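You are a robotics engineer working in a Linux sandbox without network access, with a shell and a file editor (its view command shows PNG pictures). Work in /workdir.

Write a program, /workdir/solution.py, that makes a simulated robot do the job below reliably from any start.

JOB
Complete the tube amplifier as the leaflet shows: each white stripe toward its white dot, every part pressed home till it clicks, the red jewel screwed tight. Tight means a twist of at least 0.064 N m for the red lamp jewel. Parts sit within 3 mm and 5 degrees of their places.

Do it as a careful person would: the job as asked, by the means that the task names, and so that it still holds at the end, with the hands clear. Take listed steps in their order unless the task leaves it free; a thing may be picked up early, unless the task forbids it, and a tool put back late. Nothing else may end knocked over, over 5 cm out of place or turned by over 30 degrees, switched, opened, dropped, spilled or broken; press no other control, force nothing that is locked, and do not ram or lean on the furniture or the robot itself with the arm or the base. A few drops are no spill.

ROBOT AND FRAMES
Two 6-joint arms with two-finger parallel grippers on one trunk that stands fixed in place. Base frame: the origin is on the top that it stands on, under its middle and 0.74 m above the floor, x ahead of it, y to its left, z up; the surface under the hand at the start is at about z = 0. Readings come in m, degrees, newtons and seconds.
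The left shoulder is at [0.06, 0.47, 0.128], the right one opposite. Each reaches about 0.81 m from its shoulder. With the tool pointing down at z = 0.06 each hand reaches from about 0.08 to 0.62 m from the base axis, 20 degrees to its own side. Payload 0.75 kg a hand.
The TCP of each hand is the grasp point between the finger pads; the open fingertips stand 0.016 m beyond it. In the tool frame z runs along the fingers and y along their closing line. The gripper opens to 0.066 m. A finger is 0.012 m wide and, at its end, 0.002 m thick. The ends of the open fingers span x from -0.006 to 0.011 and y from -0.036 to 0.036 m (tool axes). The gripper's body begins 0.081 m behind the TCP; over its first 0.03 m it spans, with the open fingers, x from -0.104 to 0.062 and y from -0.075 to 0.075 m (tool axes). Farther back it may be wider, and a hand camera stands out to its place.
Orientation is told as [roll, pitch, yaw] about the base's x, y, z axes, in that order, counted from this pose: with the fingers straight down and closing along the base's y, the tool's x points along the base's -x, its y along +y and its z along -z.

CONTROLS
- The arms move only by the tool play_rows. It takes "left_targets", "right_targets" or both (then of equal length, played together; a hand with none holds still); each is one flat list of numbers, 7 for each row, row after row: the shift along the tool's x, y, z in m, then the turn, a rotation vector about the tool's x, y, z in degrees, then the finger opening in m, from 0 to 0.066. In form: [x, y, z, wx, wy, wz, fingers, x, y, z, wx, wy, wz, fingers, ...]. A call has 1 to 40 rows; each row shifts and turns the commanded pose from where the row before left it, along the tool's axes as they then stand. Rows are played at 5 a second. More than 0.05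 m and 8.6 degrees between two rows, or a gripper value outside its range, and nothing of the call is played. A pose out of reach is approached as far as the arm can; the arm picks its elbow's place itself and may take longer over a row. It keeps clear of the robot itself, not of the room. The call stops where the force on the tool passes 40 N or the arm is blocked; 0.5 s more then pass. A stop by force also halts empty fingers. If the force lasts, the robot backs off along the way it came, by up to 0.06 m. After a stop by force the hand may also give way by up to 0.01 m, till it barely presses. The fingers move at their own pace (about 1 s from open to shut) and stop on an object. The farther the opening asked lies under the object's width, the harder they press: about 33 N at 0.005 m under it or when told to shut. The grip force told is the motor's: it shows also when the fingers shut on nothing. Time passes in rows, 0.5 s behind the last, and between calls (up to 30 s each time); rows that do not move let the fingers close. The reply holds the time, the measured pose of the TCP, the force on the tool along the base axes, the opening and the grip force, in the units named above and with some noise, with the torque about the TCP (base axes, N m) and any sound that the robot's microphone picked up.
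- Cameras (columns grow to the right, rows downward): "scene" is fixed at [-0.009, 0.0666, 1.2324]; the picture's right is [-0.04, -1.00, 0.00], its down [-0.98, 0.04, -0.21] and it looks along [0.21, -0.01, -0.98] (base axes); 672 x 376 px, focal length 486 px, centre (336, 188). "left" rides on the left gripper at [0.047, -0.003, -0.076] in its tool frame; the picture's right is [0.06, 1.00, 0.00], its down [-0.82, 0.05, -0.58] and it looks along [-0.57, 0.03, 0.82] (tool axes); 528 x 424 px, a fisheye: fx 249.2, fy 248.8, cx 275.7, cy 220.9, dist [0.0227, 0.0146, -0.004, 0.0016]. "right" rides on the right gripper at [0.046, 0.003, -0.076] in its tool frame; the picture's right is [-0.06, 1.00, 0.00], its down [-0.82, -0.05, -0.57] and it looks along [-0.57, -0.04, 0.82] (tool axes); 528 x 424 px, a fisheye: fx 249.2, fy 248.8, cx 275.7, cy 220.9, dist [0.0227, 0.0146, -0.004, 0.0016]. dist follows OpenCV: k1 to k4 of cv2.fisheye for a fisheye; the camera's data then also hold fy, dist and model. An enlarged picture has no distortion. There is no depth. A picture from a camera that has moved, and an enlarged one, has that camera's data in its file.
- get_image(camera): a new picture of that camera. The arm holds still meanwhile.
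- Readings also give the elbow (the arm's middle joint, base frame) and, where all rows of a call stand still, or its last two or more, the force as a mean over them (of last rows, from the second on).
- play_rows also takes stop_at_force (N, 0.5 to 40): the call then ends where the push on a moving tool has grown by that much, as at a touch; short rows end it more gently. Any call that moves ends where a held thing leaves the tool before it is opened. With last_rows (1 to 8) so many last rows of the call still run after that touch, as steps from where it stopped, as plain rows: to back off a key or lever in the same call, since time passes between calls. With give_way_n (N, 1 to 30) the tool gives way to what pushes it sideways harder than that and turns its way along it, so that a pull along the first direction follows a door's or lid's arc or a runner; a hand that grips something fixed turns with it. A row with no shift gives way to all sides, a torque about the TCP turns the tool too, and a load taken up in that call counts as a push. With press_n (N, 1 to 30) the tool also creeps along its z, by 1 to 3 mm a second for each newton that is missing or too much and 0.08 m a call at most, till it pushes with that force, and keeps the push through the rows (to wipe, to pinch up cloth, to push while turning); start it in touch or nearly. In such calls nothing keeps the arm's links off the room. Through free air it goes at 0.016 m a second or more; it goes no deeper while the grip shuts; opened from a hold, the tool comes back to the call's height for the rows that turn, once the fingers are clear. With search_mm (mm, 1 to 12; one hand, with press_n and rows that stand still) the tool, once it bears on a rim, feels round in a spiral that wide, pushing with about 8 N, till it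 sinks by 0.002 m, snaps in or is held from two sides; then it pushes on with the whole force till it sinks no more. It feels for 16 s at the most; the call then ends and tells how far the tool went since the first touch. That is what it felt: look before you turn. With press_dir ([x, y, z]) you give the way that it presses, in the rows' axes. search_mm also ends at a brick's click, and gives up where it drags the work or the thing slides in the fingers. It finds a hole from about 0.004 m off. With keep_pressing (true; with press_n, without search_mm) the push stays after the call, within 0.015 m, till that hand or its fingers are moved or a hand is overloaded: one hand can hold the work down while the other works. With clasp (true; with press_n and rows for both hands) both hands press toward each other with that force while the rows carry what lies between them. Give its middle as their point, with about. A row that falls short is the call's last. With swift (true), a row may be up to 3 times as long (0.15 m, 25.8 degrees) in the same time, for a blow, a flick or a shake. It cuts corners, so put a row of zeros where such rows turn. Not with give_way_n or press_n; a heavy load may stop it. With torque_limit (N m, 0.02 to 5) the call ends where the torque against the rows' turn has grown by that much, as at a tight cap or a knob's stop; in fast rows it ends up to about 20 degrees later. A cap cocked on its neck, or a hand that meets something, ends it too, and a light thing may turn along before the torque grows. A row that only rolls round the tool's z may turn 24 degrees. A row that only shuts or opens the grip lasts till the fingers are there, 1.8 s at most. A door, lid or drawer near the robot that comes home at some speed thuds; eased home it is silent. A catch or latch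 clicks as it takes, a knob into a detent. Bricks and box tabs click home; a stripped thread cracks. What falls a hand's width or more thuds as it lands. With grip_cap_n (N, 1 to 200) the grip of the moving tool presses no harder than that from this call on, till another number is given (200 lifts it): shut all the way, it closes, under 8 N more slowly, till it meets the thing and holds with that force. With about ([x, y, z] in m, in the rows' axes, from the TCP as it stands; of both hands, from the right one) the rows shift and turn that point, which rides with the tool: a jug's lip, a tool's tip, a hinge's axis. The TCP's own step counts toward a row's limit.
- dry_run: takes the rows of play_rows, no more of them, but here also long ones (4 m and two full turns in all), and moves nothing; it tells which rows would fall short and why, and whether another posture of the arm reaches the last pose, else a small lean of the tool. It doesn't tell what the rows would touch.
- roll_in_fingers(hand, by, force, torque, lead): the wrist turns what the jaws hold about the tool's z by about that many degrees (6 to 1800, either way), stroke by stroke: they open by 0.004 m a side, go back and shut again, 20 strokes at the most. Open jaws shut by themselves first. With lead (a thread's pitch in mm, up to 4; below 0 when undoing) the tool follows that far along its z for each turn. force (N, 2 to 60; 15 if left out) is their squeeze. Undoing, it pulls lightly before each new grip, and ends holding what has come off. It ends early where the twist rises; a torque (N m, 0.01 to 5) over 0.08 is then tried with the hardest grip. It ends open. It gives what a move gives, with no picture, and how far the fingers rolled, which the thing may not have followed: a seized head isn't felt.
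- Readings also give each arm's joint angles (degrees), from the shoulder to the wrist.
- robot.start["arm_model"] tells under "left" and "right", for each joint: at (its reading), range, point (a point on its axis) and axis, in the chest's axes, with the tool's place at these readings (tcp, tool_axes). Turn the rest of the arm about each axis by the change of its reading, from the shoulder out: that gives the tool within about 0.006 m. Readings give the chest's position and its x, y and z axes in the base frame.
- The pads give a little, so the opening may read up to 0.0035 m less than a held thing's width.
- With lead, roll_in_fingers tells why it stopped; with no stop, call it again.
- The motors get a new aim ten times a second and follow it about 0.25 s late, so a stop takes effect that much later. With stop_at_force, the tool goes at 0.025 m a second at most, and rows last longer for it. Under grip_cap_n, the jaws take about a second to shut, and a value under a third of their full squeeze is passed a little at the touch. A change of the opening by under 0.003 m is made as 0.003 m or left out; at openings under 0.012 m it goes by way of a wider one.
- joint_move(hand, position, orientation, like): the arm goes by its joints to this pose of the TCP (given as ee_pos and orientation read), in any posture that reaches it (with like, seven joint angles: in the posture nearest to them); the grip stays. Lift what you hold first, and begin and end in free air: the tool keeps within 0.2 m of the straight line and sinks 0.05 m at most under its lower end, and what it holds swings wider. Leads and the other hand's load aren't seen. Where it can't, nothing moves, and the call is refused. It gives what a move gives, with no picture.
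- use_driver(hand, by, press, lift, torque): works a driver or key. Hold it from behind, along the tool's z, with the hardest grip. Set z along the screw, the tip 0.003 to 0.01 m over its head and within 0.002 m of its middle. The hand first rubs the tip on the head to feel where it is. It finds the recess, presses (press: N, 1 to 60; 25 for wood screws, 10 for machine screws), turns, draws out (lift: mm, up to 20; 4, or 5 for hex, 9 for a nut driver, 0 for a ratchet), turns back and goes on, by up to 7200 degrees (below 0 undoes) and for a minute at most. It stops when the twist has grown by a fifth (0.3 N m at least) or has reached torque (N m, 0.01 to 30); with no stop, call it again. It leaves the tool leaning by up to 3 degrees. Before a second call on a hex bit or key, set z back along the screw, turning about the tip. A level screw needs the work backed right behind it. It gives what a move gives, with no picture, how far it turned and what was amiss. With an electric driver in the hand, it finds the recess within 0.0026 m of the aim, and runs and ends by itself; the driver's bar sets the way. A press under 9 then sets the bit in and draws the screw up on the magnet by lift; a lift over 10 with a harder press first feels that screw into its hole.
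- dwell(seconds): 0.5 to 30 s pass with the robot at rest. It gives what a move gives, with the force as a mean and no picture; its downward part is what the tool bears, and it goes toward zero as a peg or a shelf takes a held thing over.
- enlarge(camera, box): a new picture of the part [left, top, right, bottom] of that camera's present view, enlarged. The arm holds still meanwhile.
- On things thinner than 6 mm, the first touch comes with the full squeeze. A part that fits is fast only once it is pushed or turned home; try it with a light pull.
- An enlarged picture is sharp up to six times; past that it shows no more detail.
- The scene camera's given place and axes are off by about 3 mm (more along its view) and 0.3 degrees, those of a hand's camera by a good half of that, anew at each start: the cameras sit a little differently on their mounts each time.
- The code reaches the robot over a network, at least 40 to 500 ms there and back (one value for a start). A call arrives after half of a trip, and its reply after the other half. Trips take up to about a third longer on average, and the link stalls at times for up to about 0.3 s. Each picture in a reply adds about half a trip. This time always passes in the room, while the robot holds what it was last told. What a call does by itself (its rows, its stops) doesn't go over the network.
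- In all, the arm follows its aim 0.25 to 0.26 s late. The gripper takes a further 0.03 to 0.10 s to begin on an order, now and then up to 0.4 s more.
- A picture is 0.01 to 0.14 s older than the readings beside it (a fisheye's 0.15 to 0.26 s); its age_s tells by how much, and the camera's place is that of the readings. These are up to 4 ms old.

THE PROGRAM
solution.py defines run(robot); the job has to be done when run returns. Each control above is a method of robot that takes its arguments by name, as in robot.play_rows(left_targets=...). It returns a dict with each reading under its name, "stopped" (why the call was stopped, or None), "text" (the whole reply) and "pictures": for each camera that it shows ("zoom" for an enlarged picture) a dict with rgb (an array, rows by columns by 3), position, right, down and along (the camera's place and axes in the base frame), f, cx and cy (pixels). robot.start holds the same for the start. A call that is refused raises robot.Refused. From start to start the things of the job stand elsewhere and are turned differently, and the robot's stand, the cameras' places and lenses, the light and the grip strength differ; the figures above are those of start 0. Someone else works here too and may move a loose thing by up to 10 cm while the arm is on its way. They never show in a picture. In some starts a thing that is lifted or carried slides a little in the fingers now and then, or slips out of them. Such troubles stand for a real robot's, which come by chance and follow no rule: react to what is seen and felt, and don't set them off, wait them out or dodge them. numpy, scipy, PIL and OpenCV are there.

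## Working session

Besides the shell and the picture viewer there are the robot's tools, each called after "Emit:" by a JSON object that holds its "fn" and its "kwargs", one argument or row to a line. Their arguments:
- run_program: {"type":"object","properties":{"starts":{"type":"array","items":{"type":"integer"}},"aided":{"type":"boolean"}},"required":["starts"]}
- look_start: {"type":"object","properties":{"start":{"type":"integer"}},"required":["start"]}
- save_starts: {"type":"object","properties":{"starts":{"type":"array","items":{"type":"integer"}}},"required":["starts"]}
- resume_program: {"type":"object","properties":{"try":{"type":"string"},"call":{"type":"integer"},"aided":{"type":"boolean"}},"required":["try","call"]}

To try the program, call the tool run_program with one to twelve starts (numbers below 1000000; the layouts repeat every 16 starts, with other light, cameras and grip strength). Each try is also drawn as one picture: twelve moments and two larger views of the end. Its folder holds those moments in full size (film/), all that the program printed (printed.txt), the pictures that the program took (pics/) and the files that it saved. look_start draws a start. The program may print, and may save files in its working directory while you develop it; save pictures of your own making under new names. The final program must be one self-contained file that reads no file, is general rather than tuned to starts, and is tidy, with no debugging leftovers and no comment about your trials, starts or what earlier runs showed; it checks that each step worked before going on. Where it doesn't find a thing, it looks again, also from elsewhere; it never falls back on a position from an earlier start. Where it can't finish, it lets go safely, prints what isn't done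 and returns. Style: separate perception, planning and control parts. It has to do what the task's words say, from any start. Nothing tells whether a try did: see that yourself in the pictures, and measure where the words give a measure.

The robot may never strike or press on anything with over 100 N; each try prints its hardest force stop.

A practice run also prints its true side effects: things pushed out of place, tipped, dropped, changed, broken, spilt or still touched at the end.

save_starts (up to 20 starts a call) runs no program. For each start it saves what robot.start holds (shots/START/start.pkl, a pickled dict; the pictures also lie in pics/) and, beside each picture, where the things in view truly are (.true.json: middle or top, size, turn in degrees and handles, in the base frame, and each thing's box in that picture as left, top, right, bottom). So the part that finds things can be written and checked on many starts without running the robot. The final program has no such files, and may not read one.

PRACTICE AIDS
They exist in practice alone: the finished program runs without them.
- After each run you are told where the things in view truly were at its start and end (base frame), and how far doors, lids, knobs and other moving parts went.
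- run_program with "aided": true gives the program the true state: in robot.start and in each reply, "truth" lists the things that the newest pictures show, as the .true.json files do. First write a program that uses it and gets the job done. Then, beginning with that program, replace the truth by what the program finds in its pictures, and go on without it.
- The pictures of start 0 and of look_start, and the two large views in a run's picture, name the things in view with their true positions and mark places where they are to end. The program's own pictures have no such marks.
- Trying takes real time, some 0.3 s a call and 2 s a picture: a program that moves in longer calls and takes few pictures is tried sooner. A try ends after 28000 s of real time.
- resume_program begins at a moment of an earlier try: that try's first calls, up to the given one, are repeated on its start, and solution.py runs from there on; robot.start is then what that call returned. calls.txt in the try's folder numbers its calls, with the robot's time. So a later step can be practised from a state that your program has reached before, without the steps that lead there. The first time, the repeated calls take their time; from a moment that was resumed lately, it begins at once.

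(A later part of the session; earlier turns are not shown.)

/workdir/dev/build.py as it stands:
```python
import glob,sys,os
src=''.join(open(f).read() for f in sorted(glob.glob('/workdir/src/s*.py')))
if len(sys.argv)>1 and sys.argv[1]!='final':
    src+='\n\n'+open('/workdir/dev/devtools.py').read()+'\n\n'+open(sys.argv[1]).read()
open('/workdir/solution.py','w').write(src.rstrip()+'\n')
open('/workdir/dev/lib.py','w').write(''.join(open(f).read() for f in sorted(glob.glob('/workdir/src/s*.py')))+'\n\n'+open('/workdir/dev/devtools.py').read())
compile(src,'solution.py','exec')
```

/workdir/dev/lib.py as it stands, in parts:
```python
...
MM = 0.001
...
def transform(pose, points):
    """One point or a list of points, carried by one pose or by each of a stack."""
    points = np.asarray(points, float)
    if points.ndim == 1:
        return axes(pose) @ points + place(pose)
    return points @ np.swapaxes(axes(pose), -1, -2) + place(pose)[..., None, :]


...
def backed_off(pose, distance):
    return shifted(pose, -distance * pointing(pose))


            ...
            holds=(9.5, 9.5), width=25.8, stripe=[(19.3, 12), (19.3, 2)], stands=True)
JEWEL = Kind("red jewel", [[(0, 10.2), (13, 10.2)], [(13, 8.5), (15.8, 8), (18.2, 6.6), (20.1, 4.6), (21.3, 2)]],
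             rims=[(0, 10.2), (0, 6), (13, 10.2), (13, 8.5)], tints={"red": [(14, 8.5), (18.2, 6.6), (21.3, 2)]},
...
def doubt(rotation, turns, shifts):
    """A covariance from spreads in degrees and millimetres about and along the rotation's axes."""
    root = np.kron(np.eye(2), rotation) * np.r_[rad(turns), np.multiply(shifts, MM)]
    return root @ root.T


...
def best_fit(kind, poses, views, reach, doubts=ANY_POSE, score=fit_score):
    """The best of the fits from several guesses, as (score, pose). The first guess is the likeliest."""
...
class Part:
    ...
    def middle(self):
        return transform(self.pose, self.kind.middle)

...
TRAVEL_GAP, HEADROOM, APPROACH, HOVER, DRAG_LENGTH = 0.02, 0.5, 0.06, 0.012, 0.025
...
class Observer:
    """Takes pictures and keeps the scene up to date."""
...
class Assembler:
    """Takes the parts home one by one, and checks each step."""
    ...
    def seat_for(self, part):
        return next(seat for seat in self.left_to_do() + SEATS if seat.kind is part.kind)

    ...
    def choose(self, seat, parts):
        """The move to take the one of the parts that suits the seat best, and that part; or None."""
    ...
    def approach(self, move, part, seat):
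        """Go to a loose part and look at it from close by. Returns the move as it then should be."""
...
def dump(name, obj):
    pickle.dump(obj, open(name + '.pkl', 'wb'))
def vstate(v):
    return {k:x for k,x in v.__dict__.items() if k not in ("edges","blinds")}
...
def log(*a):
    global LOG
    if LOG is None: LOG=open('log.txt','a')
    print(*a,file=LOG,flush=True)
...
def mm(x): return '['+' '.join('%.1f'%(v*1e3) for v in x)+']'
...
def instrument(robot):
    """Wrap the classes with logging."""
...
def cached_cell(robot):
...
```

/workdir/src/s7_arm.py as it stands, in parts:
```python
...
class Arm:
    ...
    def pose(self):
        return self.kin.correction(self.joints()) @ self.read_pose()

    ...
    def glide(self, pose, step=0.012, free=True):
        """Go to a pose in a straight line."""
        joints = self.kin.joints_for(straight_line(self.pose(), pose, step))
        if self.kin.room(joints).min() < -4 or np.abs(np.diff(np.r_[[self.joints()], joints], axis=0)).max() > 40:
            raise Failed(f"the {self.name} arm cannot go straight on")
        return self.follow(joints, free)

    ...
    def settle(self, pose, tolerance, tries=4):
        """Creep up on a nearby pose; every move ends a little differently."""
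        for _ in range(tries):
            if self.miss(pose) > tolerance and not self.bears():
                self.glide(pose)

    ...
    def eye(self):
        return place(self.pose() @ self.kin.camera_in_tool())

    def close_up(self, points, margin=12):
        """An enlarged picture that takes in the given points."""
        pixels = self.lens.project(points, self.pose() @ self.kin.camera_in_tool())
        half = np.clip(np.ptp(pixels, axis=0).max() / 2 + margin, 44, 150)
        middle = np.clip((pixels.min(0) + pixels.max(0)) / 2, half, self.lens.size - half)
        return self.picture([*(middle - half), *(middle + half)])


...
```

```bash
cd /workdir && sed -n 1,267p src/s5_parts.py
```

```text
# ======================================================================================
# Perception: the pose of one part
# ======================================================================================

def spread_along(line, spacing):
    """Evenly spaced points on a line of (height, radius) pairs, with its direction there."""
    points, directions = [], []
    for a, b in zip(line, line[1:]):
        count = max(1, round(length(b - a) / spacing))
        points.append(a + (b - a) * (np.arange(count)[:, None] + 0.5) / count)
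        directions.append(np.tile(unit(b - a), (count, 1)))
    return np.concatenate(points), np.concatenate(directions)


@cache
def edge_samples(kind, spacing):
    outline = [np.concatenate(x) for x in zip(*(spread_along(o, spacing) for o in kind.outlines))]
    rims = [circle(UP * z, r, round(2 * np.pi * r / spacing / 1.3)) for z, r in kind.rims]
    points, normals = (np.concatenate(x) for x in zip(*rims))
    return *outline, points, np.cross(UP, normals)


@cache
def dome_samples(kind, spacing):
    """Points on the folds of a part's dome, their directions, and the normals below and above them."""
    dome, found = kind.outlines[-1], []
    slopes = np.r_[unit(np.diff(dome, axis=0)), [[0, -1]]]
    for (z, r), below, above in zip(dome[1:], slopes, slopes[1:]):
        points, out = circle(UP * z, r, round(2 * np.pi * r / spacing))
        found.append([points, np.cross(UP, out), *(out * dz - UP * dr for dz, dr in (below, above))])
    return [np.concatenate(x) for x in zip(*found)]


def part_edges(kind, pose, eye, spacing=2 * MM):
    """Points on the part's edges that show from the eye, with the edges' directions."""
    outline, slope, rim_points, rim_directions = edge_samples(kind, spacing)
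    eye = transform(inverse(pose), eye)
    (z, r), (dz, dr) = outline.T, slope.T
    cosine = (r + dr / dz * (eye[2] - z)) / (np.hypot(eye[0], eye[1]) + 1e-9)
    grazed = np.abs(cosine) < 0.97
    z, r, dz, dr, swing = z[grazed], r[grazed], dz[grazed], dr[grazed], np.arccos(cosine[grazed])
    points, directions = [rim_points], [rim_directions]
    if kind.domed:
        folds, along, below, above = dome_samples(kind, spacing)
        on_skyline = dot(below, eye - folds) * dot(above, eye - folds) < 0
        in_front = dot(np.cross(rim_directions, UP), unit(eye - rim_points)) > -0.25
        points, directions = [rim_points[in_front], folds[on_skyline]], [rim_directions[in_front], along[on_skyline]]
    for side in (1, -1):
        out = level_directions(np.arctan2(eye[1], eye[0]) + side * swing)
        points.append(out * r[:, None] + UP * z[:, None])
        directions.append(unit(np.cross(out * dz[:, None] - UP * dr[:, None], points[-1] - eye)))
    points, directions = np.concatenate(points), np.concatenate(directions)
    shown = ~hidden(kind.opaque, points, eye, -0.05 * MM)
    shown &= np.abs(dot(directions, unit(points - eye))) < 0.9
    return transform(pose, points[shown]), directions[shown] @ axes(pose).T


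def edge_profiles(kind, pose, views, offsets, drift=np.zeros(3)):
    """For the part's edge points in all views: their place, their normal, the picture's edge strength at
    offsets along that normal, the size of a pixel there, and the view's slack, which `drift` takes up."""
    found = []
    for view in views:
        points, directions = part_edges(kind, shifted(pose, view.slack * drift), view.eye)
        pixels = view.project(points)
        shown = view.shows(pixels) & ~hidden(view.blinds, points, view.eye, 0.5 * MM)
        points, directions, pixels = points[shown], directions[shown], pixels[shown]
        normals = unit(np.cross(directions, points - view.eye))
        across = (view.project(points + 1e-4 * normals) - pixels) * 1e4
        along = view.project(points + 1e-4 * directions) - pixels
        if len(points):
            strength = view.edge_strength(pixels[:, None] + across[:, None] * offsets[:, None], along[:, None])
            found.append((points, normals, strength, 1 / length(across), np.full((len(points), 1), view.slack)))
    return [np.concatenate(x) for x in zip(*found)] if found else None


def doubt(rotation, turns, shifts):
    """A covariance from spreads in degrees and millimetres about and along the rotation's axes."""
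    root = np.kron(np.eye(2), rotation) * np.r_[rad(turns), np.multiply(shifts, MM)]
    return root @ root.T


ANY_POSE = doubt(np.eye(3), [17] * 3, [10] * 3)


def fit_part(kind, pose, views, reach=4 * MM, doubts=ANY_POSE):
    """Move a part's pose till its edges lie on those of the pictures. The roll is kept.

    `doubts` is the covariance of the given pose: turn about the part's middle, then shift.
    """
    hold, moved = block_diag(np.linalg.inv(doubts), np.eye(3)), np.zeros(9)
    for width in np.geomspace(reach / 2, 0.25 * MM, 5):
        offsets = np.linspace(-2.5, 2.5, 41) * max(width, 0.5 * MM)
        profiles = edge_profiles(kind, pose, views, offsets, moved[6:])
        if profiles is None:
            break
        points, normals, strength, pixel, slack = profiles
        middle, axis = transform(pose, kind.middle), pointing(pose)
        slopes = np.c_[np.cross(points - middle, normals), normals, normals * slack]
        slopes[:, :3] -= np.outer(slopes[:, :3] @ axis, axis)
        strength, step = np.maximum(strength, 0) ** 2, np.zeros(9)
        spread = np.hypot(width, pixel)
        for _ in range(6):
            near = np.exp(-0.5 * ((offsets - (slopes @ step)[:, None]) / spread[:, None]) ** 2)
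            votes = strength * near
            total = votes.sum(1)
            weight = total / (total + 0.02 * near.sum(1) + 1e-9) / (4 * spread) ** 2
            gaps = votes @ offsets / (total + 1e-9)
            step = np.linalg.solve(slopes.T @ (slopes * weight[:, None]) + hold,
                                   slopes.T @ (weight * gaps) - hold @ moved)
        step[:3] -= axis * (step[:3] @ axis)
        pose, moved = nudged(pose, step[:6], middle), moved + step
    return pose


def as_seen_in(view, kind, pose):
    """The pose fitted to one view alone, so that the error of its camera's place drops out."""
    spread = max(view.slack, 0.7 * MM)
    return fit_part(kind, pose, [view.taken_as_exact()], 2 * spread, doubt(np.eye(3), [0.7] * 3, [spread / MM] * 3))


def edge_score(kind, pose, views):
    """The share of the part's edges that the pictures bear out. Its sides or its ends alone will not do."""
    offsets = np.linspace(-0.6, 0.6, 9) * MM
    profiles = [edge_profiles(kind, as_seen_in(view, kind, pose) if view.slack else pose, [view], offsets)
                for view in views]
    if not any(profiles):
        return 0.0
    normals, strength = [np.concatenate(x) for x in zip(*filter(None, profiles))][1:3]
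    matches, at_ends = strength.max(1), np.abs(normals @ pointing(pose)) > 0.5
    weakest = min(matches[group].mean() for group in (at_ends, ~at_ends) if group.mean() > 0.2)
    return min(matches.sum() / (len(matches) + 25), weakest + 0.15)


# For each tint, the ranges of red over green, of blue over green and of its brightness against the ground.
TINTS = {"blue": [(0.1, 1.05), (1.2, 9), (0.1, 9)], "red": [(2.7, 99), (0.1, 9), (0.1, 9)],
         "black": [(0.85, 1.7), (0.45, 1.15), (0.01, 0.55)], "brown": [(1.5, 2.6), (0.1, 0.9), (0.3, 0.8)],
         "cream": [(0.9, 1.25), (0.75, 1.1), (1.0, 9)], "dusky": [(0.9, 1.27), (0.77, 1.1), (0.3, 0.88)],
         "grey": [(0.9, 1.25), (0.75, 1.1), (0.6, 1.8)]}


def surface_colour(kind, pose, stretch, view):
    """The median colour of a stretch of the part's surface, or None if it hardly shows."""
    eye = transform(inverse(pose), view.eye)
    z, r = spread_along(stretch, 2 * MM)[0].T
    out = level_directions(np.arctan2(eye[1], eye[0]) + np.linspace(-0.6, 0.6, 7))
    points = (out[:, None] * (r[:, None] + 0.1 * MM) + UP * (z[:, None] + 0.1 * MM)).reshape(-1, 3)
    points = transform(pose, points[~hidden(kind.opaque, points, eye, -0.1 * MM)])
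    pixels = view.project(points[~hidden(view.blinds, points, view.eye)])
    pixels = pixels[view.shows(pixels)]
    return np.median(sample(view.rgb, pixels), 0) + 1 if len(pixels) > 3 else None


def tint_score(kind, pose, views, rough=False):
    """How well the colours at this pose suit the kind, from 0.3 to 1. For a rough pose, only the
    kind's first tint counts."""
    around, misfit = circle(transform(pose, kind.middle), kind.height / 2 + 0.015, 32)[0], 0.0
    grounds = [np.median(sample(view.rgb, view.project(around)).mean(1)) + 1 for view in views]
    for tint, stretch in list(kind.tints.items())[:1 if rough else None]:
        colours = [surface_colour(kind, pose, stretch, view) for view in views]
        shades = [[c[0] / c[1], c[2] / c[1], c.mean() / ground] for c, ground in zip(colours, grounds) if c is not None]
        shade = np.median(shades, 0) if shades else None
        misfit += np.sum(np.log(shade / np.clip(shade, *np.transpose(TINTS[tint]))) ** 2) if shades else 0.025
    return 0.3 + 0.7 * np.exp(-misfit / 0.2 ** 2)


def end_for_end(kind, pose):
    return pose @ frame(rot_x(np.pi), UP * kind.height)


def slid_into_place(kind, pose, views, reach):
    """The pose slid along the part's axis to where the edges across it match best."""
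    offsets = np.arange(-reach, reach + 1e-6, 0.4 * MM)
    profiles = edge_profiles(kind, pose, views, offsets)
    if profiles is None:
        return pose
    normals, strength = profiles[1:3]
    columns = np.round((np.outer(normals @ pointing(pose), offsets) + reach) / (0.4 * MM)).astype(int)
    votes = np.take_along_axis(np.maximum(strength, 0), np.minimum(columns, len(offsets) - 1), 1).sum(0)
    return shifted(pose, pointing(pose) * offsets[np.argmax(np.convolve(votes, np.ones(3), "same"))])


def shape_score(kind, pose, views):
    """How well the pictures bear out a part's shape at this pose. A knob's pointer tells its top."""
    score = edge_score(kind, pose, views)
    if kind is KNOB:
        evidence, seen = stripe_evidence(kind, pose, views)
        score *= 1 + 0.4 * (min(evidence.max(), 0.6) - 0.3) * min(seen.max(), 1)
    return score


def fit_score(kind, pose, views):
    """How well shape and colours suit a part that rests on the table at this pose."""
    return shape_score(kind, pose, views) * tint_score(kind, pose, views)


def surprise(kind, pose, expected, doubts):
    """The squared distance of a pose from the expected one, counted in spreads. Ends are not told apart."""
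    axis = pointing(pose) * np.sign(pointing(pose) @ pointing(expected))
    step = np.r_[np.cross(pointing(expected), axis), transform(pose, kind.middle) - transform(expected, kind.middle)]
    return step @ np.linalg.solve(doubts, step)


def best_fit(kind, poses, views, reach, doubts=ANY_POSE, score=fit_score):
    """The best of the fits from several guesses, as (score, pose). The first guess is the likeliest."""
    fits = [fit_part(kind, pose, views, reach, doubts) for pose in poses]
    slid = [slid_into_place(kind, pose, views, 2 * reach) for pose in fits]
    fits += [fit_part(kind, b, views, 2 * MM, doubts) for a, b in zip(fits, slid) if pose_gap(a, b)[0] > 1 * MM]
    return max(((score(kind, pose, views), pose) for pose in fits),
               key=lambda fit: fit[0] - 0.1 * np.log1p(surprise(kind, fit[1], poses[0], doubts) / 8))


ROLLS = rad(np.arange(0, 360, 1.5))


def line_tones(kind, pose, line, view):
    """For every roll and for points on a line along the part: the logarithms of the colours in five
    columns (the outer two lie beside a stripe), and how squarely the points face the view."""
    (z, r), (dz, dr) = (x.T for x in spread_along(line, length(line[1] - line[0]) / 9))
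    out = level_directions(ROLLS[:, None, None] + np.array([-2.4, -0.8, 0, 0.8, 2.4]) * MM / r[:, None])
    points = transform(pose, (out * r[:, None, None] + UP * z[:, None, None]).reshape(-1, 3)).reshape(out.shape)
    pixels, middles = view.project(points), points[:, :, 2]
    normals = (out[:, :, 2] * dz[:, None] - UP * dr[:, None]) @ axes(pose).T
    facing = dot(normals, unit(view.eye - middles)) * view.shows(pixels[:, :, 2])
    facing *= ~hidden(view.blinds, middles.reshape(-1, 3), view.eye).reshape(facing.shape)
    return np.log(sample(view.rgb, pixels) + 20.0), facing


def stripe_on_dark(kind, pose, view):
    """For every roll: how much a stripe there outshines its sides, and how well the place shows."""
    tones, facing = line_tones(kind, pose, kind.stripe, view)
    tones, weights = tones.mean(-1), np.clip(facing - 0.15, 0, 0.5)
    contrast = tones[..., 1:4].mean(-1) - 0.7 * tones[..., ::4].max(-1) - 0.3 * tones[..., ::4].min(-1)
    return (contrast * weights).sum(1) / (weights.sum(1) + 0.05), 2 * weights.mean(1)


def stripe_on_glass(kind, pose, view):
    """The same for clear glass, where anything may show beside the stripe. Unlike a glint, the stripe
    is even, and just a shade lighter than the base under it."""
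    tones, facing = line_tones(kind, pose, kind.stripe, view)
    base, base_facing = line_tones(kind, pose, kind.tints["cream"], view)
    colour = tones[:, :, 1:4].mean((1, 2), keepdims=True)
    differences = np.mean((tones - colour) ** 2, -1)
    sides = np.minimum(np.sqrt(differences[..., ::4]), 0.5).mean(1).min(1)
    lighter = (colour - base[:, :, 1:4]).mean((1, 2, 3))
    misfit = np.sqrt(differences[..., 1:4].mean((1, 2))) + np.maximum(np.abs(lighter - 0.24) - 0.07, 0)
    seen = np.clip(8 * np.minimum(facing.min(1), base_facing.mean(1)) - 3.7, 0, 1)
    return sides / (misfit + 0.02) / 7 * (seen > 0), seen


def stripe_evidence(kind, pose, views):
    """For every roll: how much speaks for the white stripe being there, and how well it showed."""
    total, seen = np.zeros(len(ROLLS)), np.zeros(len(ROLLS))
    for view in views:
        evidence, weight = (stripe_on_glass if kind is SMALL_TUBE else stripe_on_dark)(kind, pose, view)
        total, seen = total + evidence * weight, seen + weight
    return total / (seen + 0.15), seen


def find_stripe(kind, pose, view):
    """The stripe's roll from the pose's x axis, how clearly it showed, and how well each roll showed."""
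    evidence, seen = stripe_evidence(kind, as_seen_in(view, kind, pose), [view])
    best = np.argmax(evidence)
    near = np.arange(best - 6, best + 7)
    peak = np.maximum(evidence[near % len(ROLLS)] - 0.4 * evidence[best], 1e-9)
    return peak @ near / peak.sum() * ROLLS[1], evidence[best], seen
```

```bash
cd /workdir && cat > dev/h7.py <<'EOF'
def run(robot):
    robot=instrument(robot); cell=cached_cell(robot); A=Assembler(cell,Observer(cell)); out=[]
    parts=sorted(cell.scene.loose,key=lambda p:p.middle[1])
    for part in parts:
        seat=A.seat_for(part)
        try:
            ch=A.choose(seat,[part])
            if not ch: continue
            move=A.approach(ch[0],part,seat); arm=move.arm
            arm.glide(backed_off(move.pose,0.035)); arm.settle(backed_off(move.pose,0.035),1.5*MM,2)
            v=A.observer.close_up(arm,part)
            s,p=best_fit(part.kind,[part.pose],[v],3*MM,doubt(np.eye(3),(1.5,1.5,10),(5,5,.7)),shape_score)
            log('LAST',part.kind.name,'%.2f %.2f'%(part.score,s),mm(transform(p,part.kind.middle)-part.middle),mm(part.middle))
            out.append(dict(kind=part.kind.name,pose=part.pose,score=part.score,tool=arm.pose(),goal=move.pose,opening=move.opening,view=dict(vstate(v),rgb=cv2.imencode('.png',v.rgb)[1]),blinds=[(s.corners,s.planes) for s in v.blinds]))
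            dump('last',out)
            arm.glide(backed_off(move.pose,APPROACH))
        except Failed as e: log('FAILED',part.kind.name,e)
EOF
python3 dev/build.py dev/h7.py
```

```text
(no output)
```

Emit:
{"fn": "run_program", "kwargs": {
  "starts": [1,2,4,7,9,10,13]
}}

```text
start 1: the program ran to its end; ended at 225 s after 148 calls; force stops 0; side effects: none; picture: runs/040_start1/film.png
truly, at the start (base frame, m): amplifier chassis middle [0.347, 0.13, 0.069], turned -90.0 degrees; small tube middle [0.154, -0.001, 0.01], turned 29.0 degrees; small tube middle [0.461, -0.264, 0.019], turned 165.0 degrees; small tube middle [0.176, -0.305, 0.01], turned -159.0 degrees; blue capacitor middle [0.145, 0.293, 0.016], turned -52.0 degrees; blue capacitor middle [0.383, 0.465, 0.025], turned 167.0 degrees; brown rectifier tube middle [0.46, 0.472, 0.026], turned -72.0 degrees; black power tube middle [0.335, 0.375, 0.058], turned -113.0 degrees; black power tube middle [0.51, 0.38, 0.015], turned 176.0 degrees; black power tube middle [0.404, 0.519, 0.024], turned -93.0 degrees; black power tube middle [0.523, 0.142, 0.015], turned -177.0 degrees; tube shield middle [0.197, 0.064, 0.022], turned 139.0 degrees; tube shield middle [0.3, -0.185, 0.04], turned -78.0 degrees; tube shield middle [0.149, -0.262, 0.013], turned 94.0 degrees; pointer knob middle [0.131, -0.123, 0.01], turned -88.0 degrees; pointer knob middle [0.419, -0.155, 0.019], turned -22.0 degrees
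truly, at the end (base frame, m): amplifier chassis middle [0.347, 0.13, 0.069], turned -90.0 degrees; small tube middle [0.154, -0.001, 0.01], turned 29.0 degrees; small tube middle [0.461, -0.264, 0.019], turned 165.0 degrees; small tube middle [0.176, -0.305, 0.01], turned -159.0 degrees; blue capacitor middle [0.145, 0.293, 0.016], turned -52.0 degrees; blue capacitor middle [0.383, 0.465, 0.025], turned 167.0 degrees; brown rectifier tube middle [0.46, 0.472, 0.026], turned -72.0 degrees; black power tube middle [0.335, 0.375, 0.058], turned -113.0 degrees; black power tube middle [0.51, 0.38, 0.015], turned 176.0 degrees; black power tube middle [0.404, 0.519, 0.024], turned -93.0 degrees; black power tube middle [0.523, 0.142, 0.015], turned -177.0 degrees; tube shield middle [0.197, 0.064, 0.022], turned 139.0 degrees; tube shield middle [0.3, -0.185, 0.04], turned -78.0 degrees; tube shield middle [0.149, -0.262, 0.013], turned 94.0 degrees; pointer knob middle [0.142, -0.048, 0.01], turned -86.0 degrees; pointer knob middle [0.419, -0.155, 0.019], turned -22.0 degrees

start 2: the program ran to its end; ended at 227 s after 155 calls; force stops 0; side effects: none; picture: runs/040_start2/film.png
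truly, at the start (base frame, m): amplifier chassis middle [0.347, 0.03, 0.069], turned -90.0 degrees; small tube middle [0.139, -0.239, 0.01], turned 180.0 degrees; small tube middle [0.264, -0.382, 0.019], turned -93.0 degrees; small tube middle [0.189, -0.422, 0.01], turned -85.0 degrees; blue capacitor middle [0.174, 0.138, 0.02], turned 127.0 degrees; blue capacitor middle [0.41, 0.42, 0.025], turned -3.0 degrees; brown rectifier tube middle [0.293, 0.396, 0.026], turned -178.0 degrees; black power tube middle [0.335, 0.275, 0.058], turned -113.0 degrees; black power tube middle [0.384, 0.348, 0.024], turned 7.0 degrees; black power tube middle [0.52, 0.216, 0.015], turned -46.0 degrees; black power tube middle [0.146, 0.326, 0.015], turned 108.0 degrees; tube shield middle [0.18, 0.037, 0.018], turned -30.0 degrees; tube shield middle [0.3, -0.285, 0.04], turned -78.0 degrees; tube shield middle [0.467, -0.358, 0.022], turned 133.0 degrees; pointer knob middle [0.146, -0.141, 0.01], turned 123.0 degrees; pointer knob middle [0.4, -0.279, 0.019], turned -78.0 degrees
truly, at the end (base frame, m): amplifier chassis middle [0.347, 0.03, 0.069], turned -90.0 degrees; small tube middle [0.139, -0.239, 0.01], turned 180.0 degrees; small tube middle [0.264, -0.382, 0.019], turned -93.0 degrees; small tube middle [0.189, -0.422, 0.01], turned -85.0 degrees; blue capacitor middle [0.174, 0.138, 0.02], turned 127.0 degrees; blue capacitor middle [0.41, 0.42, 0.025], turned -3.0 degrees; brown rectifier tube middle [0.293, 0.396, 0.026], turned -178.0 degrees; black power tube middle [0.335, 0.275, 0.058], turned -113.0 degrees; black power tube middle [0.384, 0.348, 0.024], turned 7.0 degrees; black power tube middle [0.52, 0.216, 0.015], turned -46.0 degrees; black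 power tube middle [0.146, 0.326, 0.015], turned 108.0 degrees; tube shield middle [0.18, 0.037, 0.018], turned -30.0 degrees; tube shield middle [0.3, -0.285, 0.04], turned -78.0 degrees; tube shield middle [0.467, -0.358, 0.022], turned 133.0 degrees; pointer knob middle [0.146, -0.141, 0.01], turned 123.0 degrees; pointer knob middle [0.4, -0.279, 0.019], turned -78.0 degrees

start 4: the program ran to its end; ended at 186 s after 147 calls; force stops 0; side effects: none; picture: runs/040_start4/film.png
truly, at the start (base frame, m): amplifier chassis middle [0.347, 0.13, 0.069], turned -90.0 degrees; small tube middle [0.197, 0.127, 0.019], turned 25.0 degrees; small tube middle [0.208, -0.343, 0.01], turned 7.0 degrees; small tube middle [0.466, -0.254, 0.019], turned 142.0 degrees; blue capacitor middle [0.231, 0.346, 0.025], turned 73.0 degrees; blue capacitor middle [0.459, 0.453, 0.025], turned 100.0 degrees; brown rectifier tube middle [0.517, 0.292, 0.017], turned -137.0 degrees; black power tube middle [0.335, 0.375, 0.058], turned -113.0 degrees; black power tube middle [0.527, 0.37, 0.015], turned -31.0 degrees; black power tube middle [0.409, 0.444, 0.024], turned 18.0 degrees; black power tube middle [0.56, 0.193, 0.015], turned -84.0 degrees; tube shield middle [0.155, -0.131, 0.013], turned 76.0 degrees; tube shield middle [0.3, -0.185, 0.04], turned -78.0 degrees; tube shield middle [0.319, -0.244, 0.022], turned -87.0 degrees; pointer knob middle [0.384, -0.135, 0.019], turned -61.0 degrees; pointer knob middle [0.152, -0.291, 0.01], turned 70.0 degrees
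truly, at the end (base frame, m): amplifier chassis middle [0.347, 0.13, 0.069], turned -90.0 degrees; small tube middle [0.197, 0.127, 0.019], turned 25.0 degrees; small tube middle [0.208, -0.343, 0.01], turned 7.0 degrees; small tube middle [0.466, -0.254, 0.019], turned 142.0 degrees; blue capacitor middle [0.231, 0.346, 0.025], turned 73.0 degrees; blue capacitor middle [0.459, 0.453, 0.025], turned 100.0 degrees; brown rectifier tube middle [0.517, 0.292, 0.017], turned -137.0 degrees; black power tube middle [0.335, 0.375, 0.058], turned -113.0 degrees; black power tube middle [0.527, 0.37, 0.015], turned -31.0 degrees; black power tube middle [0.409, 0.444, 0.024], turned 18.0 degrees; black power tube middle [0.56, 0.193, 0.015], turned -84.0 degrees; tube shield middle [0.155, -0.131, 0.013], turned 76.0 degrees; tube shield middle [0.3, -0.185, 0.04], turned -78.0 degrees; tube shield middle [0.319, -0.244, 0.022], turned -87.0 degrees; pointer knob middle [0.384, -0.135, 0.019], turned -61.0 degrees; pointer knob middle [0.152, -0.291, 0.01], turned 70.0 degrees

start 7: the program ran to its end; ended at 186 s after 141 calls; force stops 0; side effects: none; picture: runs/040_start7/film.png
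truly, at the start (base frame, m): amplifier chassis middle [0.347, 0.13, 0.069], turned -90.0 degrees; small tube middle [0.137, -0.012, 0.01], turned -25.0 degrees; small tube middle [0.405, -0.214, 0.02], turned 179.0 degrees; blue capacitor middle [0.173, 0.321, 0.016], turned 100.0 degrees; blue capacitor middle [0.449, 0.507, 0.025], turned 48.0 degrees; brown rectifier tube middle [0.185, 0.591, 0.017], turned -154.0 degrees; black power tube middle [0.335, 0.375, 0.058], turned -113.0 degrees; black power tube middle [0.447, 0.433, 0.024], turned 77.0 degrees; black power tube middle [0.209, 0.444, 0.024], turned 168.0 degrees; black power tube middle [0.534, 0.187, 0.015], turned 63.0 degrees; tube shield middle [0.215, 0.09, 0.022], turned -5.0 degrees; tube shield middle [0.3, -0.185, 0.04], turned -78.0 degrees; tube shield middle [0.406, -0.263, 0.022], turned -5.0 degrees; pointer knob middle [0.28, -0.119, 0.019], turned -145.0 degrees; pointer knob middle [0.138, -0.267, 0.01], turned -75.0 degrees; pointer knob middle [0.469, -0.232, 0.019], turned 19.0 degrees
truly, at the end (base frame, m): amplifier chassis middle [0.347, 0.13, 0.069], turned -90.0 degrees; small tube middle [0.137, -0.012, 0.01], turned -25.0 degrees; small tube middle [0.498, -0.019, 0.01], turned -34.0 degrees; small tube middle [0.405, -0.214, 0.02], turned 179.0 degrees; blue capacitor middle [0.173, 0.321, 0.016], turned 100.0 degrees; blue capacitor middle [0.449, 0.507, 0.025], turned 48.0 degrees; brown rectifier tube middle [0.185, 0.591, 0.017], turned -154.0 degrees; black power tube middle [0.335, 0.375, 0.058], turned -113.0 degrees; black power tube middle [0.447, 0.433, 0.024], turned 77.0 degrees; black power tube middle [0.209, 0.444, 0.024], turned 168.0 degrees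; black power tube middle [0.534, 0.187, 0.015], turned 63.0 degrees; tube shield middle [0.215, 0.09, 0.022], turned -5.0 degrees; tube shield middle [0.3, -0.185, 0.04], turned -78.0 degrees; tube shield middle [0.406, -0.263, 0.022], turned -5.0 degrees; pointer knob middle [0.351, -0.183, 0.019], turned -148.0 degrees; pointer knob middle [0.138, -0.267, 0.01], turned -75.0 degrees

start 9: the program ran to its end; ended at 246 s after 152 calls; force stops 0; side effects: none; picture: runs/040_start9/film.png
truly, at the start (base frame, m): amplifier chassis middle [0.347, 0.03, 0.069], turned -90.0 degrees; small tube middle [0.142, -0.118, 0.01], turned -165.0 degrees; small tube middle [0.429, -0.283, 0.019], turned 160.0 degrees; small tube middle [0.14, -0.365, 0.01], turned 155.0 degrees; blue capacitor middle [0.154, 0.319, 0.016], turned 117.0 degrees; blue capacitor middle [0.389, 0.416, 0.025], turned 13.0 degrees; brown rectifier tube middle [0.275, 0.394, 0.026], turned 146.0 degrees; black power tube middle [0.335, 0.275, 0.058], turned -113.0 degrees; black power tube middle [0.409, 0.343, 0.025], turned 93.0 degrees; black power tube middle [0.514, 0.369, 0.016], turned 12.0 degrees; black power tube middle [0.175, 0.365, 0.021], turned -132.0 degrees; tube shield middle [0.209, -0.178, 0.022], turned 140.0 degrees; tube shield middle [0.3, -0.285, 0.04], turned -78.0 degrees; tube shield middle [0.416, -0.185, 0.022], turned -5.0 degrees; pointer knob middle [0.046, -0.121, 0.01], turned 82.0 degrees; pointer knob middle [0.472, -0.212, 0.019], turned 127.0 degrees
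truly, at the end (base frame, m): amplifier chassis middle [0.347, 0.03, 0.069], turned -90.0 degrees; small tube middle [0.142, -0.118, 0.01], turned -165.0 degrees; small tube middle [0.429, -0.283, 0.019], turned 160.0 degrees; small tube middle [0.14, -0.365, 0.01], turned 155.0 degrees; blue capacitor middle [0.154, 0.319, 0.016], turned 117.0 degrees; blue capacitor middle [0.389, 0.416, 0.025], turned 13.0 degrees; brown rectifier tube middle [0.275, 0.394, 0.026], turned 146.0 degrees; black power tube middle [0.335, 0.275, 0.058], turned -113.0 degrees; black power tube middle [0.409, 0.343, 0.025], turned 93.0 degrees; black power tube middle [0.175, 0.365, 0.021], turned -132.0 degrees; tube shield middle [0.209, -0.178, 0.022], turned 140.0 degrees; tube shield middle [0.3, -0.285, 0.04], turned -78.0 degrees; tube shield middle [0.416, -0.185, 0.022], turned -5.0 degrees; pointer knob middle [0.046, -0.121, 0.01], turned 82.0 degrees; pointer knob middle [0.472, -0.212, 0.019], turned 127.0 degrees; pointer knob middle [0.22, -0.313, 0.019], turned -141.0 degrees

start 10: the program ran to its end; ended at 254 s after 159 calls; force stops 0; side effects: none; picture: runs/040_start10/film.png
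truly, at the start (base frame, m): amplifier chassis middle [0.347, -0.02, 0.069], turned -90.0 degrees; small tube middle [0.211, -0.135, 0.019], turned -32.0 degrees; small tube middle [0.41, -0.27, 0.019], turned -41.0 degrees; small tube middle [0.253, -0.353, 0.019], turned 16.0 degrees; blue capacitor middle [0.154, 0.134, 0.016], turned -98.0 degrees; blue capacitor middle [0.375, 0.348, 0.025], turned 161.0 degrees; brown rectifier tube middle [0.147, 0.341, 0.017], turned 146.0 degrees; black power tube middle [0.335, 0.225, 0.058], turned -113.0 degrees; black power tube middle [0.528, 0.228, 0.015], turned 79.0 degrees; black power tube middle [0.221, 0.461, 0.015], turned 162.0 degrees; black power tube middle [0.52, 0.061, 0.015], turned 3.0 degrees; tube shield middle [0.151, -0.228, 0.013], turned -104.0 degrees; tube shield middle [0.3, -0.335, 0.04], turned -78.0 degrees; tube shield middle [0.43, -0.414, 0.022], turned 136.0 degrees; pointer knob middle [0.204, -0.196, 0.019], turned -17.0 degrees; pointer knob middle [0.301, -0.381, 0.019], turned 11.0 degrees
truly, at the end (base frame, m): amplifier chassis middle [0.347, -0.02, 0.069], turned -90.0 degrees; small tube middle [0.217, -0.135, 0.019], turned 7.0 degrees; small tube middle [0.413, -0.276, 0.019], turned -65.0 degrees; small tube middle [0.258, -0.355, 0.019], turned -14.0 degrees; blue capacitor middle [0.154, 0.134, 0.016], turned -98.0 degrees; blue capacitor middle [0.374, 0.349, 0.025], turned 176.0 degrees; brown rectifier tube middle [0.147, 0.341, 0.017], turned 146.0 degrees; black power tube middle [0.335, 0.225, 0.058], turned -113.0 degrees; black power tube middle [0.528, 0.228, 0.015], turned 79.0 degrees; black power tube middle [0.221, 0.461, 0.015], turned 162.0 degrees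; black power tube middle [0.52, 0.061, 0.015], turned 3.0 degrees; tube shield middle [0.151, -0.228, 0.013], turned -104.0 degrees; tube shield middle [0.3, -0.335, 0.04], turned -78.0 degrees; tube shield middle [0.43, -0.414, 0.022], turned 136.0 degrees; pointer knob middle [0.204, -0.196, 0.019], turned -17.0 degrees; pointer knob middle [0.345, -0.408, 0.019], turned 10.0 degrees

start 13: the program ran to its end; ended at 180 s after 140 calls; force stops 0; side effects: none; picture: runs/040_start13/film.png
truly, at the start (base frame, m): amplifier chassis middle [0.347, 0.08, 0.069], turned -90.0 degrees; small tube middle [0.256, -0.178, 0.019], turned -49.0 degrees; small tube middle [0.435, -0.316, 0.019], turned 84.0 degrees; small tube middle [0.201, -0.38, 0.01], turned 172.0 degrees; blue capacitor middle [0.277, 0.324, 0.025], turned 176.0 degrees; blue capacitor middle [0.449, 0.45, 0.025], turned -19.0 degrees; brown rectifier tube middle [0.388, 0.414, 0.026], turned 39.0 degrees; black power tube middle [0.335, 0.325, 0.058], turned -113.0 degrees; black power tube middle [0.214, 0.546, 0.015], turned 167.0 degrees; black power tube middle [0.491, 0.291, 0.021], turned -53.0 degrees; black power tube middle [0.487, 0.392, 0.021], turned 66.0 degrees; tube shield middle [0.173, -0.219, 0.018], turned 63.0 degrees; tube shield middle [0.3, -0.235, 0.04], turned -78.0 degrees; tube shield middle [0.259, -0.311, 0.022], turned -17.0 degrees; pointer knob middle [0.128, -0.106, 0.01], turned -123.0 degrees; pointer knob middle [0.418, -0.229, 0.019], turned 23.0 degrees
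truly, at the end (base frame, m): amplifier chassis middle [0.347, 0.08, 0.069], turned -90.0 degrees; small tube middle [0.256, -0.178, 0.019], turned -49.0 degrees; small tube middle [0.435, -0.316, 0.019], turned 84.0 degrees; small tube middle [0.201, -0.38, 0.01], turned 172.0 degrees; blue capacitor middle [0.277, 0.324, 0.025], turned 176.0 degrees; blue capacitor middle [0.449, 0.45, 0.025], turned -19.0 degrees; brown rectifier tube middle [0.388, 0.414, 0.026], turned 39.0 degrees; black power tube middle [0.335, 0.325, 0.058], turned -113.0 degrees; black power tube middle [0.214, 0.546, 0.015], turned 167.0 degrees; black power tube middle [0.491, 0.291, 0.021], turned -53.0 degrees; black power tube middle [0.487, 0.392, 0.021], turned 66.0 degrees; tube shield middle [0.173, -0.219, 0.018], turned 63.0 degrees; tube shield middle [0.3, -0.235, 0.04], turned -78.0 degrees; tube shield middle [0.259, -0.311, 0.022], turned -17.0 degrees; pointer knob middle [0.128, -0.106, 0.01], turned -123.0 degrees; pointer knob middle [0.367, -0.266, 0.019], turned 23.0 degrees
```

```bash
cd /workdir && for s in 1 2 4 7 9 10 13; do echo "== $s"; grep -h "^LAST\|^FAILED" runs/040_start$s/log.txt | sed 's/^LAST //' | awk '{printf "%s | ", $0} END{print ""}' | sed 's/black power tube/pw/g; s/blue capacitor/cap/g; s/brown rectifier/rect/g; s/small tube/sm/g; s/tube shield/sh/g; s/pointer knob/kn/g; s/red jewel/jw/g'; done; diff <(cat src_ctx12a/s*.py) <(cat src/s*.py) | head -80
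```

```text
== 1
jw 0.52 0.52 [-0.4 -0.3 -0.0] [-99.3 -463.9 10.7] | sm 0.65 0.65 [0.1 -0.0 -0.2] [-170.6 -434.8 10.0] | sm 0.65 0.65 [-0.0 0.4 -0.0] [114.3 -392.4 19.2] | sh 0.64 0.66 [-0.1 -0.3 -0.1] [-197.1 -391.4 13.2] | kn 0.59 0.61 [0.2 -0.0 -0.1] [-48.1 -374.9 18.4] | sh 0.66 0.65 [-0.3 0.2 0.1] [-46.0 -314.4 40.0] | kn 0.60 0.60 [0.1 0.0 -0.2] [72.6 -283.5 18.4] | FAILED kn the kn is not where it was seen | sm 0.67 0.67 [0.0 -0.1 -0.2] [-192.0 -129.9 10.0] | sh 0.65 0.68 [0.1 -0.4 0.1] [-149.4 -65.0 21.6] | pw 0.71 0.72 [0.1 -0.5 -0.7] [176.9 14.3 15.7] | cap 0.78 0.78 [0.4 -0.2 0.2] [-201.4 163.1 15.7] | pw 0.70 0.72 [-0.0 0.0 -0.5] [-12.2 246.0 58.0] | pw 0.71 0.75 [0.1 -0.4 -0.7] [162.9 251.9 15.7] | cap 0.79 0.78 [0.1 -0.0 -0.1] [35.4 336.2 24.7] | rect 0.75 0.74 [0.2 0.0 -0.1] [112.9 344.0 25.0] | pw 0.71 0.72 [0.3 -0.2 -0.7] [56.9 390.5 24.7] | 
== 2
sm 0.68 0.68 [-0.2 -0.2 0.0] [-157.9 -452.1 10.0] | sm 0.70 0.67 [-0.0 -0.1 -0.1] [-82.9 -411.4 19.2] | kn 0.66 0.69 [-0.0 0.2 -0.1] [-129.8 -410.3 18.5] | sh 0.68 0.67 [-0.0 -0.1 -0.3] [121.4 -386.1 22.0] | sh 0.76 0.74 [-0.1 0.2 0.2] [-46.2 -314.1 40.0] | kn 0.65 0.61 [-0.1 0.1 -0.0] [53.5 -308.2 18.4] | sm 0.66 0.68 [-0.3 -0.4 0.0] [-207.9 -268.2 10.0] | kn 0.67 0.65 [-0.1 -0.0 0.0] [-200.7 -170.7 9.4] | jw 0.49 0.46 [-0.0 0.1 -0.2] [227.1 -92.5 10.6] | sh 0.73 0.71 [0.1 0.2 -0.0] [-167.8 7.4 17.9] | cap 0.79 0.81 [-0.1 0.2 -0.2] [-173.7 107.9 20.0] | pw 0.67 0.67 [0.5 0.3 -0.9] [172.8 186.7 15.7] | pw 0.71 0.74 [0.6 -0.1 -0.4] [-12.4 246.0 58.0] | pw 0.74 0.75 [-0.2 -0.2 -0.3] [-200.9 296.1 15.7] | pw 0.71 0.71 [-0.3 0.3 -0.6] [36.6 318.8 24.7] | rect 0.70 0.71 [0.0 -0.4 -0.4] [-54.0 366.4 26.5] | cap 0.75 0.76 [0.0 0.6 -0.3] [62.5 391.0 25.1] | 
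== 4
sm 0.68 0.71 [-0.1 -0.1 0.0] [-137.8 -472.6 10.0] | kn 0.75 0.70 [0.1 0.0 0.2] [-194.7 -419.9 9.5] | sm 0.70 0.71 [0.1 0.1 -0.1] [119.0 -383.4 18.2] | sh 0.71 0.66 [-0.2 0.1 -0.2] [-27.7 -373.6 22.2] | sh 0.78 0.76 [-0.3 -0.1 0.3] [-46.5 -314.2 40.0] | kn 0.66 0.64 [-0.2 -0.0 -0.1] [37.5 -264.5 18.4] | sh 0.70 0.67 [-0.1 -0.3 0.3] [-192.6 -260.3 13.2] | kn 0.69 0.69 [0.3 0.1 -0.2] [87.1 -252.5 18.4] | jw 0.54 0.48 [-0.2 0.3 -0.1] [201.7 -57.1 10.7] | sm 0.64 0.62 [-0.0 -0.1 0.1] [-150.8 -1.7 18.9] | pw 0.72 0.75 [0.1 0.1 -0.9] [212.9 63.8 15.7] | rect 0.73 0.75 [-0.6 0.3 -0.8] [170.3 162.7 17.2] | cap 0.79 0.80 [0.4 -0.0 -0.0] [-115.6 216.7 25.0] | pw 0.73 0.76 [0.1 0.3 -0.5] [179.9 240.4 15.7] | pw 0.69 0.72 [0.2 0.0 -0.9] [-12.2 245.6 60.2] | pw 0.72 0.75 [0.3 0.4 -0.7] [61.2 314.7 24.7] | cap 0.78 0.77 [0.2 0.2 -0.1] [111.7 323.7 24.3] | 
== 7
kn 0.66 0.63 [0.1 -0.1 -0.0] [-208.6 -396.0 9.4] | sh 0.69 0.70 [-0.1 -0.5 -0.2] [59.3 -391.7 22.5] | kn 0.72 0.66 [0.0 -0.0 -0.1] [122.9 -361.1 19.2] | sm 0.64 0.65 [0.1 0.2 0.1] [58.0 -343.4 19.0] | jw 0.56 0.56 [-0.1 -0.0 0.0] [-120.7 -343.7 19.6] | sh 0.70 0.68 [0.1 -0.1 0.2] [-46.4 -314.1 40.0] | kn 0.71 0.05 [0.3 -0.3 0.0] [-66.4 -248.1 18.4] | sm 0.62 0.59 [0.3 0.3 -0.4] [150.7 -149.3 10.0] | sm 0.64 0.66 [0.1 0.1 -0.2] [-210.3 -141.5 10.0] | sh 0.73 0.72 [0.2 0.1 0.0] [-132.3 -39.2 22.2] | pw 0.66 0.66 [0.1 -0.1 -0.7] [186.6 57.8 15.7] | cap 0.76 0.73 [0.1 -0.5 -0.0] [-173.3 191.6 16.2] | pw 0.65 0.67 [-0.0 0.2 -0.7] [-12.2 245.2 59.4] | pw 0.70 0.68 [-0.1 -0.1 -0.4] [100.1 304.0 23.7] | pw 0.71 0.71 [0.0 0.1 -0.1] [-138.4 314.3 24.1] | cap 0.72 0.72 [0.1 -0.0 0.2] [102.4 377.8 24.5] | rect 0.71 0.71 [0.2 0.1 -0.5] [-161.4 460.6 18.0] | 
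== 9
sm 0.65 0.69 [-0.5 0.5 0.1] [-206.4 -394.4 10.0] | kn 0.70 0.64 [-0.0 0.1 0.1] [-126.1 -342.6 18.5] | sh 0.68 0.71 [0.1 0.4 0.2] [-46.3 -313.8 40.0] | sm 0.67 0.67 [0.2 -0.2 0.0] [81.9 -311.7 19.0] | kn 0.62 0.61 [0.3 -0.1 -0.3] [125.7 -239.7 19.7] | sh 0.75 0.73 [0.0 0.1 -0.1] [69.3 -214.4 22.2] | sh 0.70 0.66 [1.0 0.6 0.1] [-137.4 -207.1 22.4] | kn 0.72 0.65 [-0.0 0.3 0.1] [-300.3 -151.3 9.5] | sm 0.64 0.65 [0.2 -0.1 0.0] [-205.8 -147.3 10.0] | jw 0.55 0.49 [-0.2 -0.0 0.0] [180.7 -35.0 10.7] | pw 0.76 0.73 [0.3 0.0 -0.5] [-12.3 245.1 58.3] | cap 0.79 0.78 [0.3 -0.2 0.3] [-192.2 288.9 15.7] | pw 0.74 0.72 [-0.1 -0.2 -0.2] [62.1 313.3 24.7] | pw 0.73 0.71 [-0.1 -0.2 -0.3] [-169.9 335.6 22.0] | pw 0.74 0.75 [0.5 -0.3 -0.3] [166.9 339.2 15.7] | rect 0.72 0.73 [-0.1 -0.1 -0.2] [-71.2 364.1 26.2] | cap 0.79 0.80 [0.1 -0.2 -0.4] [42.7 386.6 25.7] | 
== 10
sh 0.69 0.66 [0.3 0.0 0.1] [84.1 -392.3 21.5] | kn 0.69 0.07 [-0.8 0.7 -0.0] [-45.4 -360.4 18.4] | kn 0.64 0.65 [0.1 -0.2 0.1] [43.7 -335.1 18.5] | sm 0.61 0.66 [-0.1 0.0 0.0] [-87.6 -333.9 19.0] | sh 0.75 0.73 [-0.0 -0.2 0.1] [-46.6 -314.5 40.0] | sm 0.61 0.70 [0.0 0.1 0.0] [66.7 -254.2 19.0] | sh 0.70 0.71 [0.2 0.2 -0.1] [-195.9 -207.0 13.2] | kn 0.70 0.69 [-0.0 0.0 0.1] [-142.6 -175.8 17.8] | sm 0.62 0.66 [0.2 0.3 -0.2] [-130.6 -114.3 19.0] | jw 0.56 0.54 [-0.4 -0.0 -0.0] [161.6 -109.0 10.7] | pw 0.70 0.70 [0.0 -1.0 -0.7] [173.2 83.2 15.7] | cap 0.78 0.75 [-0.2 -0.1 0.4] [-192.8 154.6 15.7] | pw 0.65 0.69 [-0.1 0.5 -0.4] [-12.2 245.7 57.2] | pw 0.69 0.70 [-0.2 0.2 -0.4] [181.7 248.9 15.7] | rect 0.77 0.75 [-0.4 -0.1 -0.5] [-200.4 360.7 17.2] | cap 0.73 0.73 [0.1 0.1 -0.1] [26.3 369.6 24.7] | pw 0.71 0.73 [-0.2 0.2 -0.5] [-126.5 481.3 15.7] | 
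== 13
sm 0.66 0.67 [0.1 0.0 0.3] [-146.0 -459.7 10.0] | sm 0.62 0.62 [0.1 -0.1 0.0] [87.5 -395.2 19.0] | sh 0.66 0.68 [-0.3 -0.1 0.3] [-88.1 -390.2 21.9] | kn 0.62 0.59 [-0.4 -0.1 0.2] [-248.5 -330.1 9.5] | sh 0.70 0.66 [-0.2 -0.5 0.2] [-46.3 -314.4 40.0] | FAILED kn the kn is not where it was seen | sh 0.71 0.73 [0.2 -0.3 0.2] [-174.6 -298.4 18.4] | sm 0.62 0.61 [-0.1 -0.3 -0.1] [-90.8 -257.7 19.0] | jw 0.59 0.57 [-0.0 0.0 0.0] [64.6 -215.8 19.7] | kn 0.61 0.56 [0.2 0.0 0.1] [-219.4 -184.5 9.5] | pw 0.71 0.70 [0.3 -0.3 0.1] [144.0 211.4 19.8] | cap 0.78 0.77 [0.1 -0.3 0.1] [-69.6 244.3 24.7] | pw 0.70 0.69 [0.2 -0.1 -0.5] [-11.9 246.0 58.0] | pw 0.68 0.69 [0.4 -0.1 -0.4] [141.0 312.4 20.1] | rect 0.74 0.75 [0.2 -0.4 -0.6] [41.2 334.5 26.2] | cap 0.78 0.76 [0.3 0.5 -0.6] [102.0 369.7 24.7] | pw 0.60 0.63 [0.3 0.0 -0.6] [-132.5 467.2 15.7] | 
1730d1729
<         opening, closed = open_for(kind), open_for(kind, 0)
1737,1740c1736,1737
<         meetings, balls = giver.grip @ options[0][finite], hand_balls(opening)
<         gaps = [gap_to_solids(transform(backed_off(relative, back), balls[:, :3]), balls[:, 3], hand_solids(closed))
<                 for relative in (meetings, inverse(meetings)) for back in (0, 0.025, 0.05)]
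<         costs = options[1][finite] + crowding(np.min(gaps, 0), 0.002, 0.012)
---
>         meetings = giver.grip @ options[0][finite]
>         costs = options[1][finite] + crowding(hands_gap(kind, meetings), 0.002, 0.012)
1758c1755
<         solids = self.scene.solids() + [CLUTTER]
---
>         solids, balls = self.scene.solids() + [CLUTTER], hand_balls(open_for(kind))
1770c1767,1776
<                 Move(taker, takes[best], opening, cost))
---
>                 Move(taker, takes[best], open_for(kind), cost))
> 
> 
> def hands_gap(kind, meetings):
>     """For each pose of one hand in the other's frame: how near the two come while one slides round a
>     part and shuts, and the other opens and draws back. On a short part the fingers have to interlock."""
>     wide, narrow = hand_balls(open_for(kind)), hand_balls(open_for(kind, 0.004 * kind.short))
>     solids, stages = hand_solids(open_for(kind, 0)), [(narrow, 0), (wide, 0), (wide, 0.025), (wide, 0.05)]
>     return np.min([gap_to_solids(transform(backed_off(relative, back), balls[:, :3]), balls[:, 3], solids)
>                    for relative in (meetings, inverse(meetings)) for balls, back in stages], 0)
1870c1876
<         return -4.5 * MM < self.gap() - kind.width < 3.5 * MM
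---
>         return -4.5 * MM < self.gap() - kind.width < 1.8 * MM
2570c2576,2578
<         if pointing(seen) @ pointing(before) < 0.9:
---
>         pose = frame(axes_from(pointing(seen), axes(before)[:, 0]), place(seen)) @ grasp
>         meeting = giver.grip @ inverse(seen) @ pose
>         if pointing(seen) @ pointing(before) < 0.9 or hands_gap(giver.held.kind, meeting[None])[0] < 1 * MM:
2572d2579
<         unrolled = frame(axes_from(pointing(seen), axes(before)[:, 0]), place(seen))
2574c2581
<             self.close_on(taker, replace(giver.held, pose=seen), unrolled @ grasp)
---
>             self.close_on(taker, replace(giver.held, pose=seen), pose)
```

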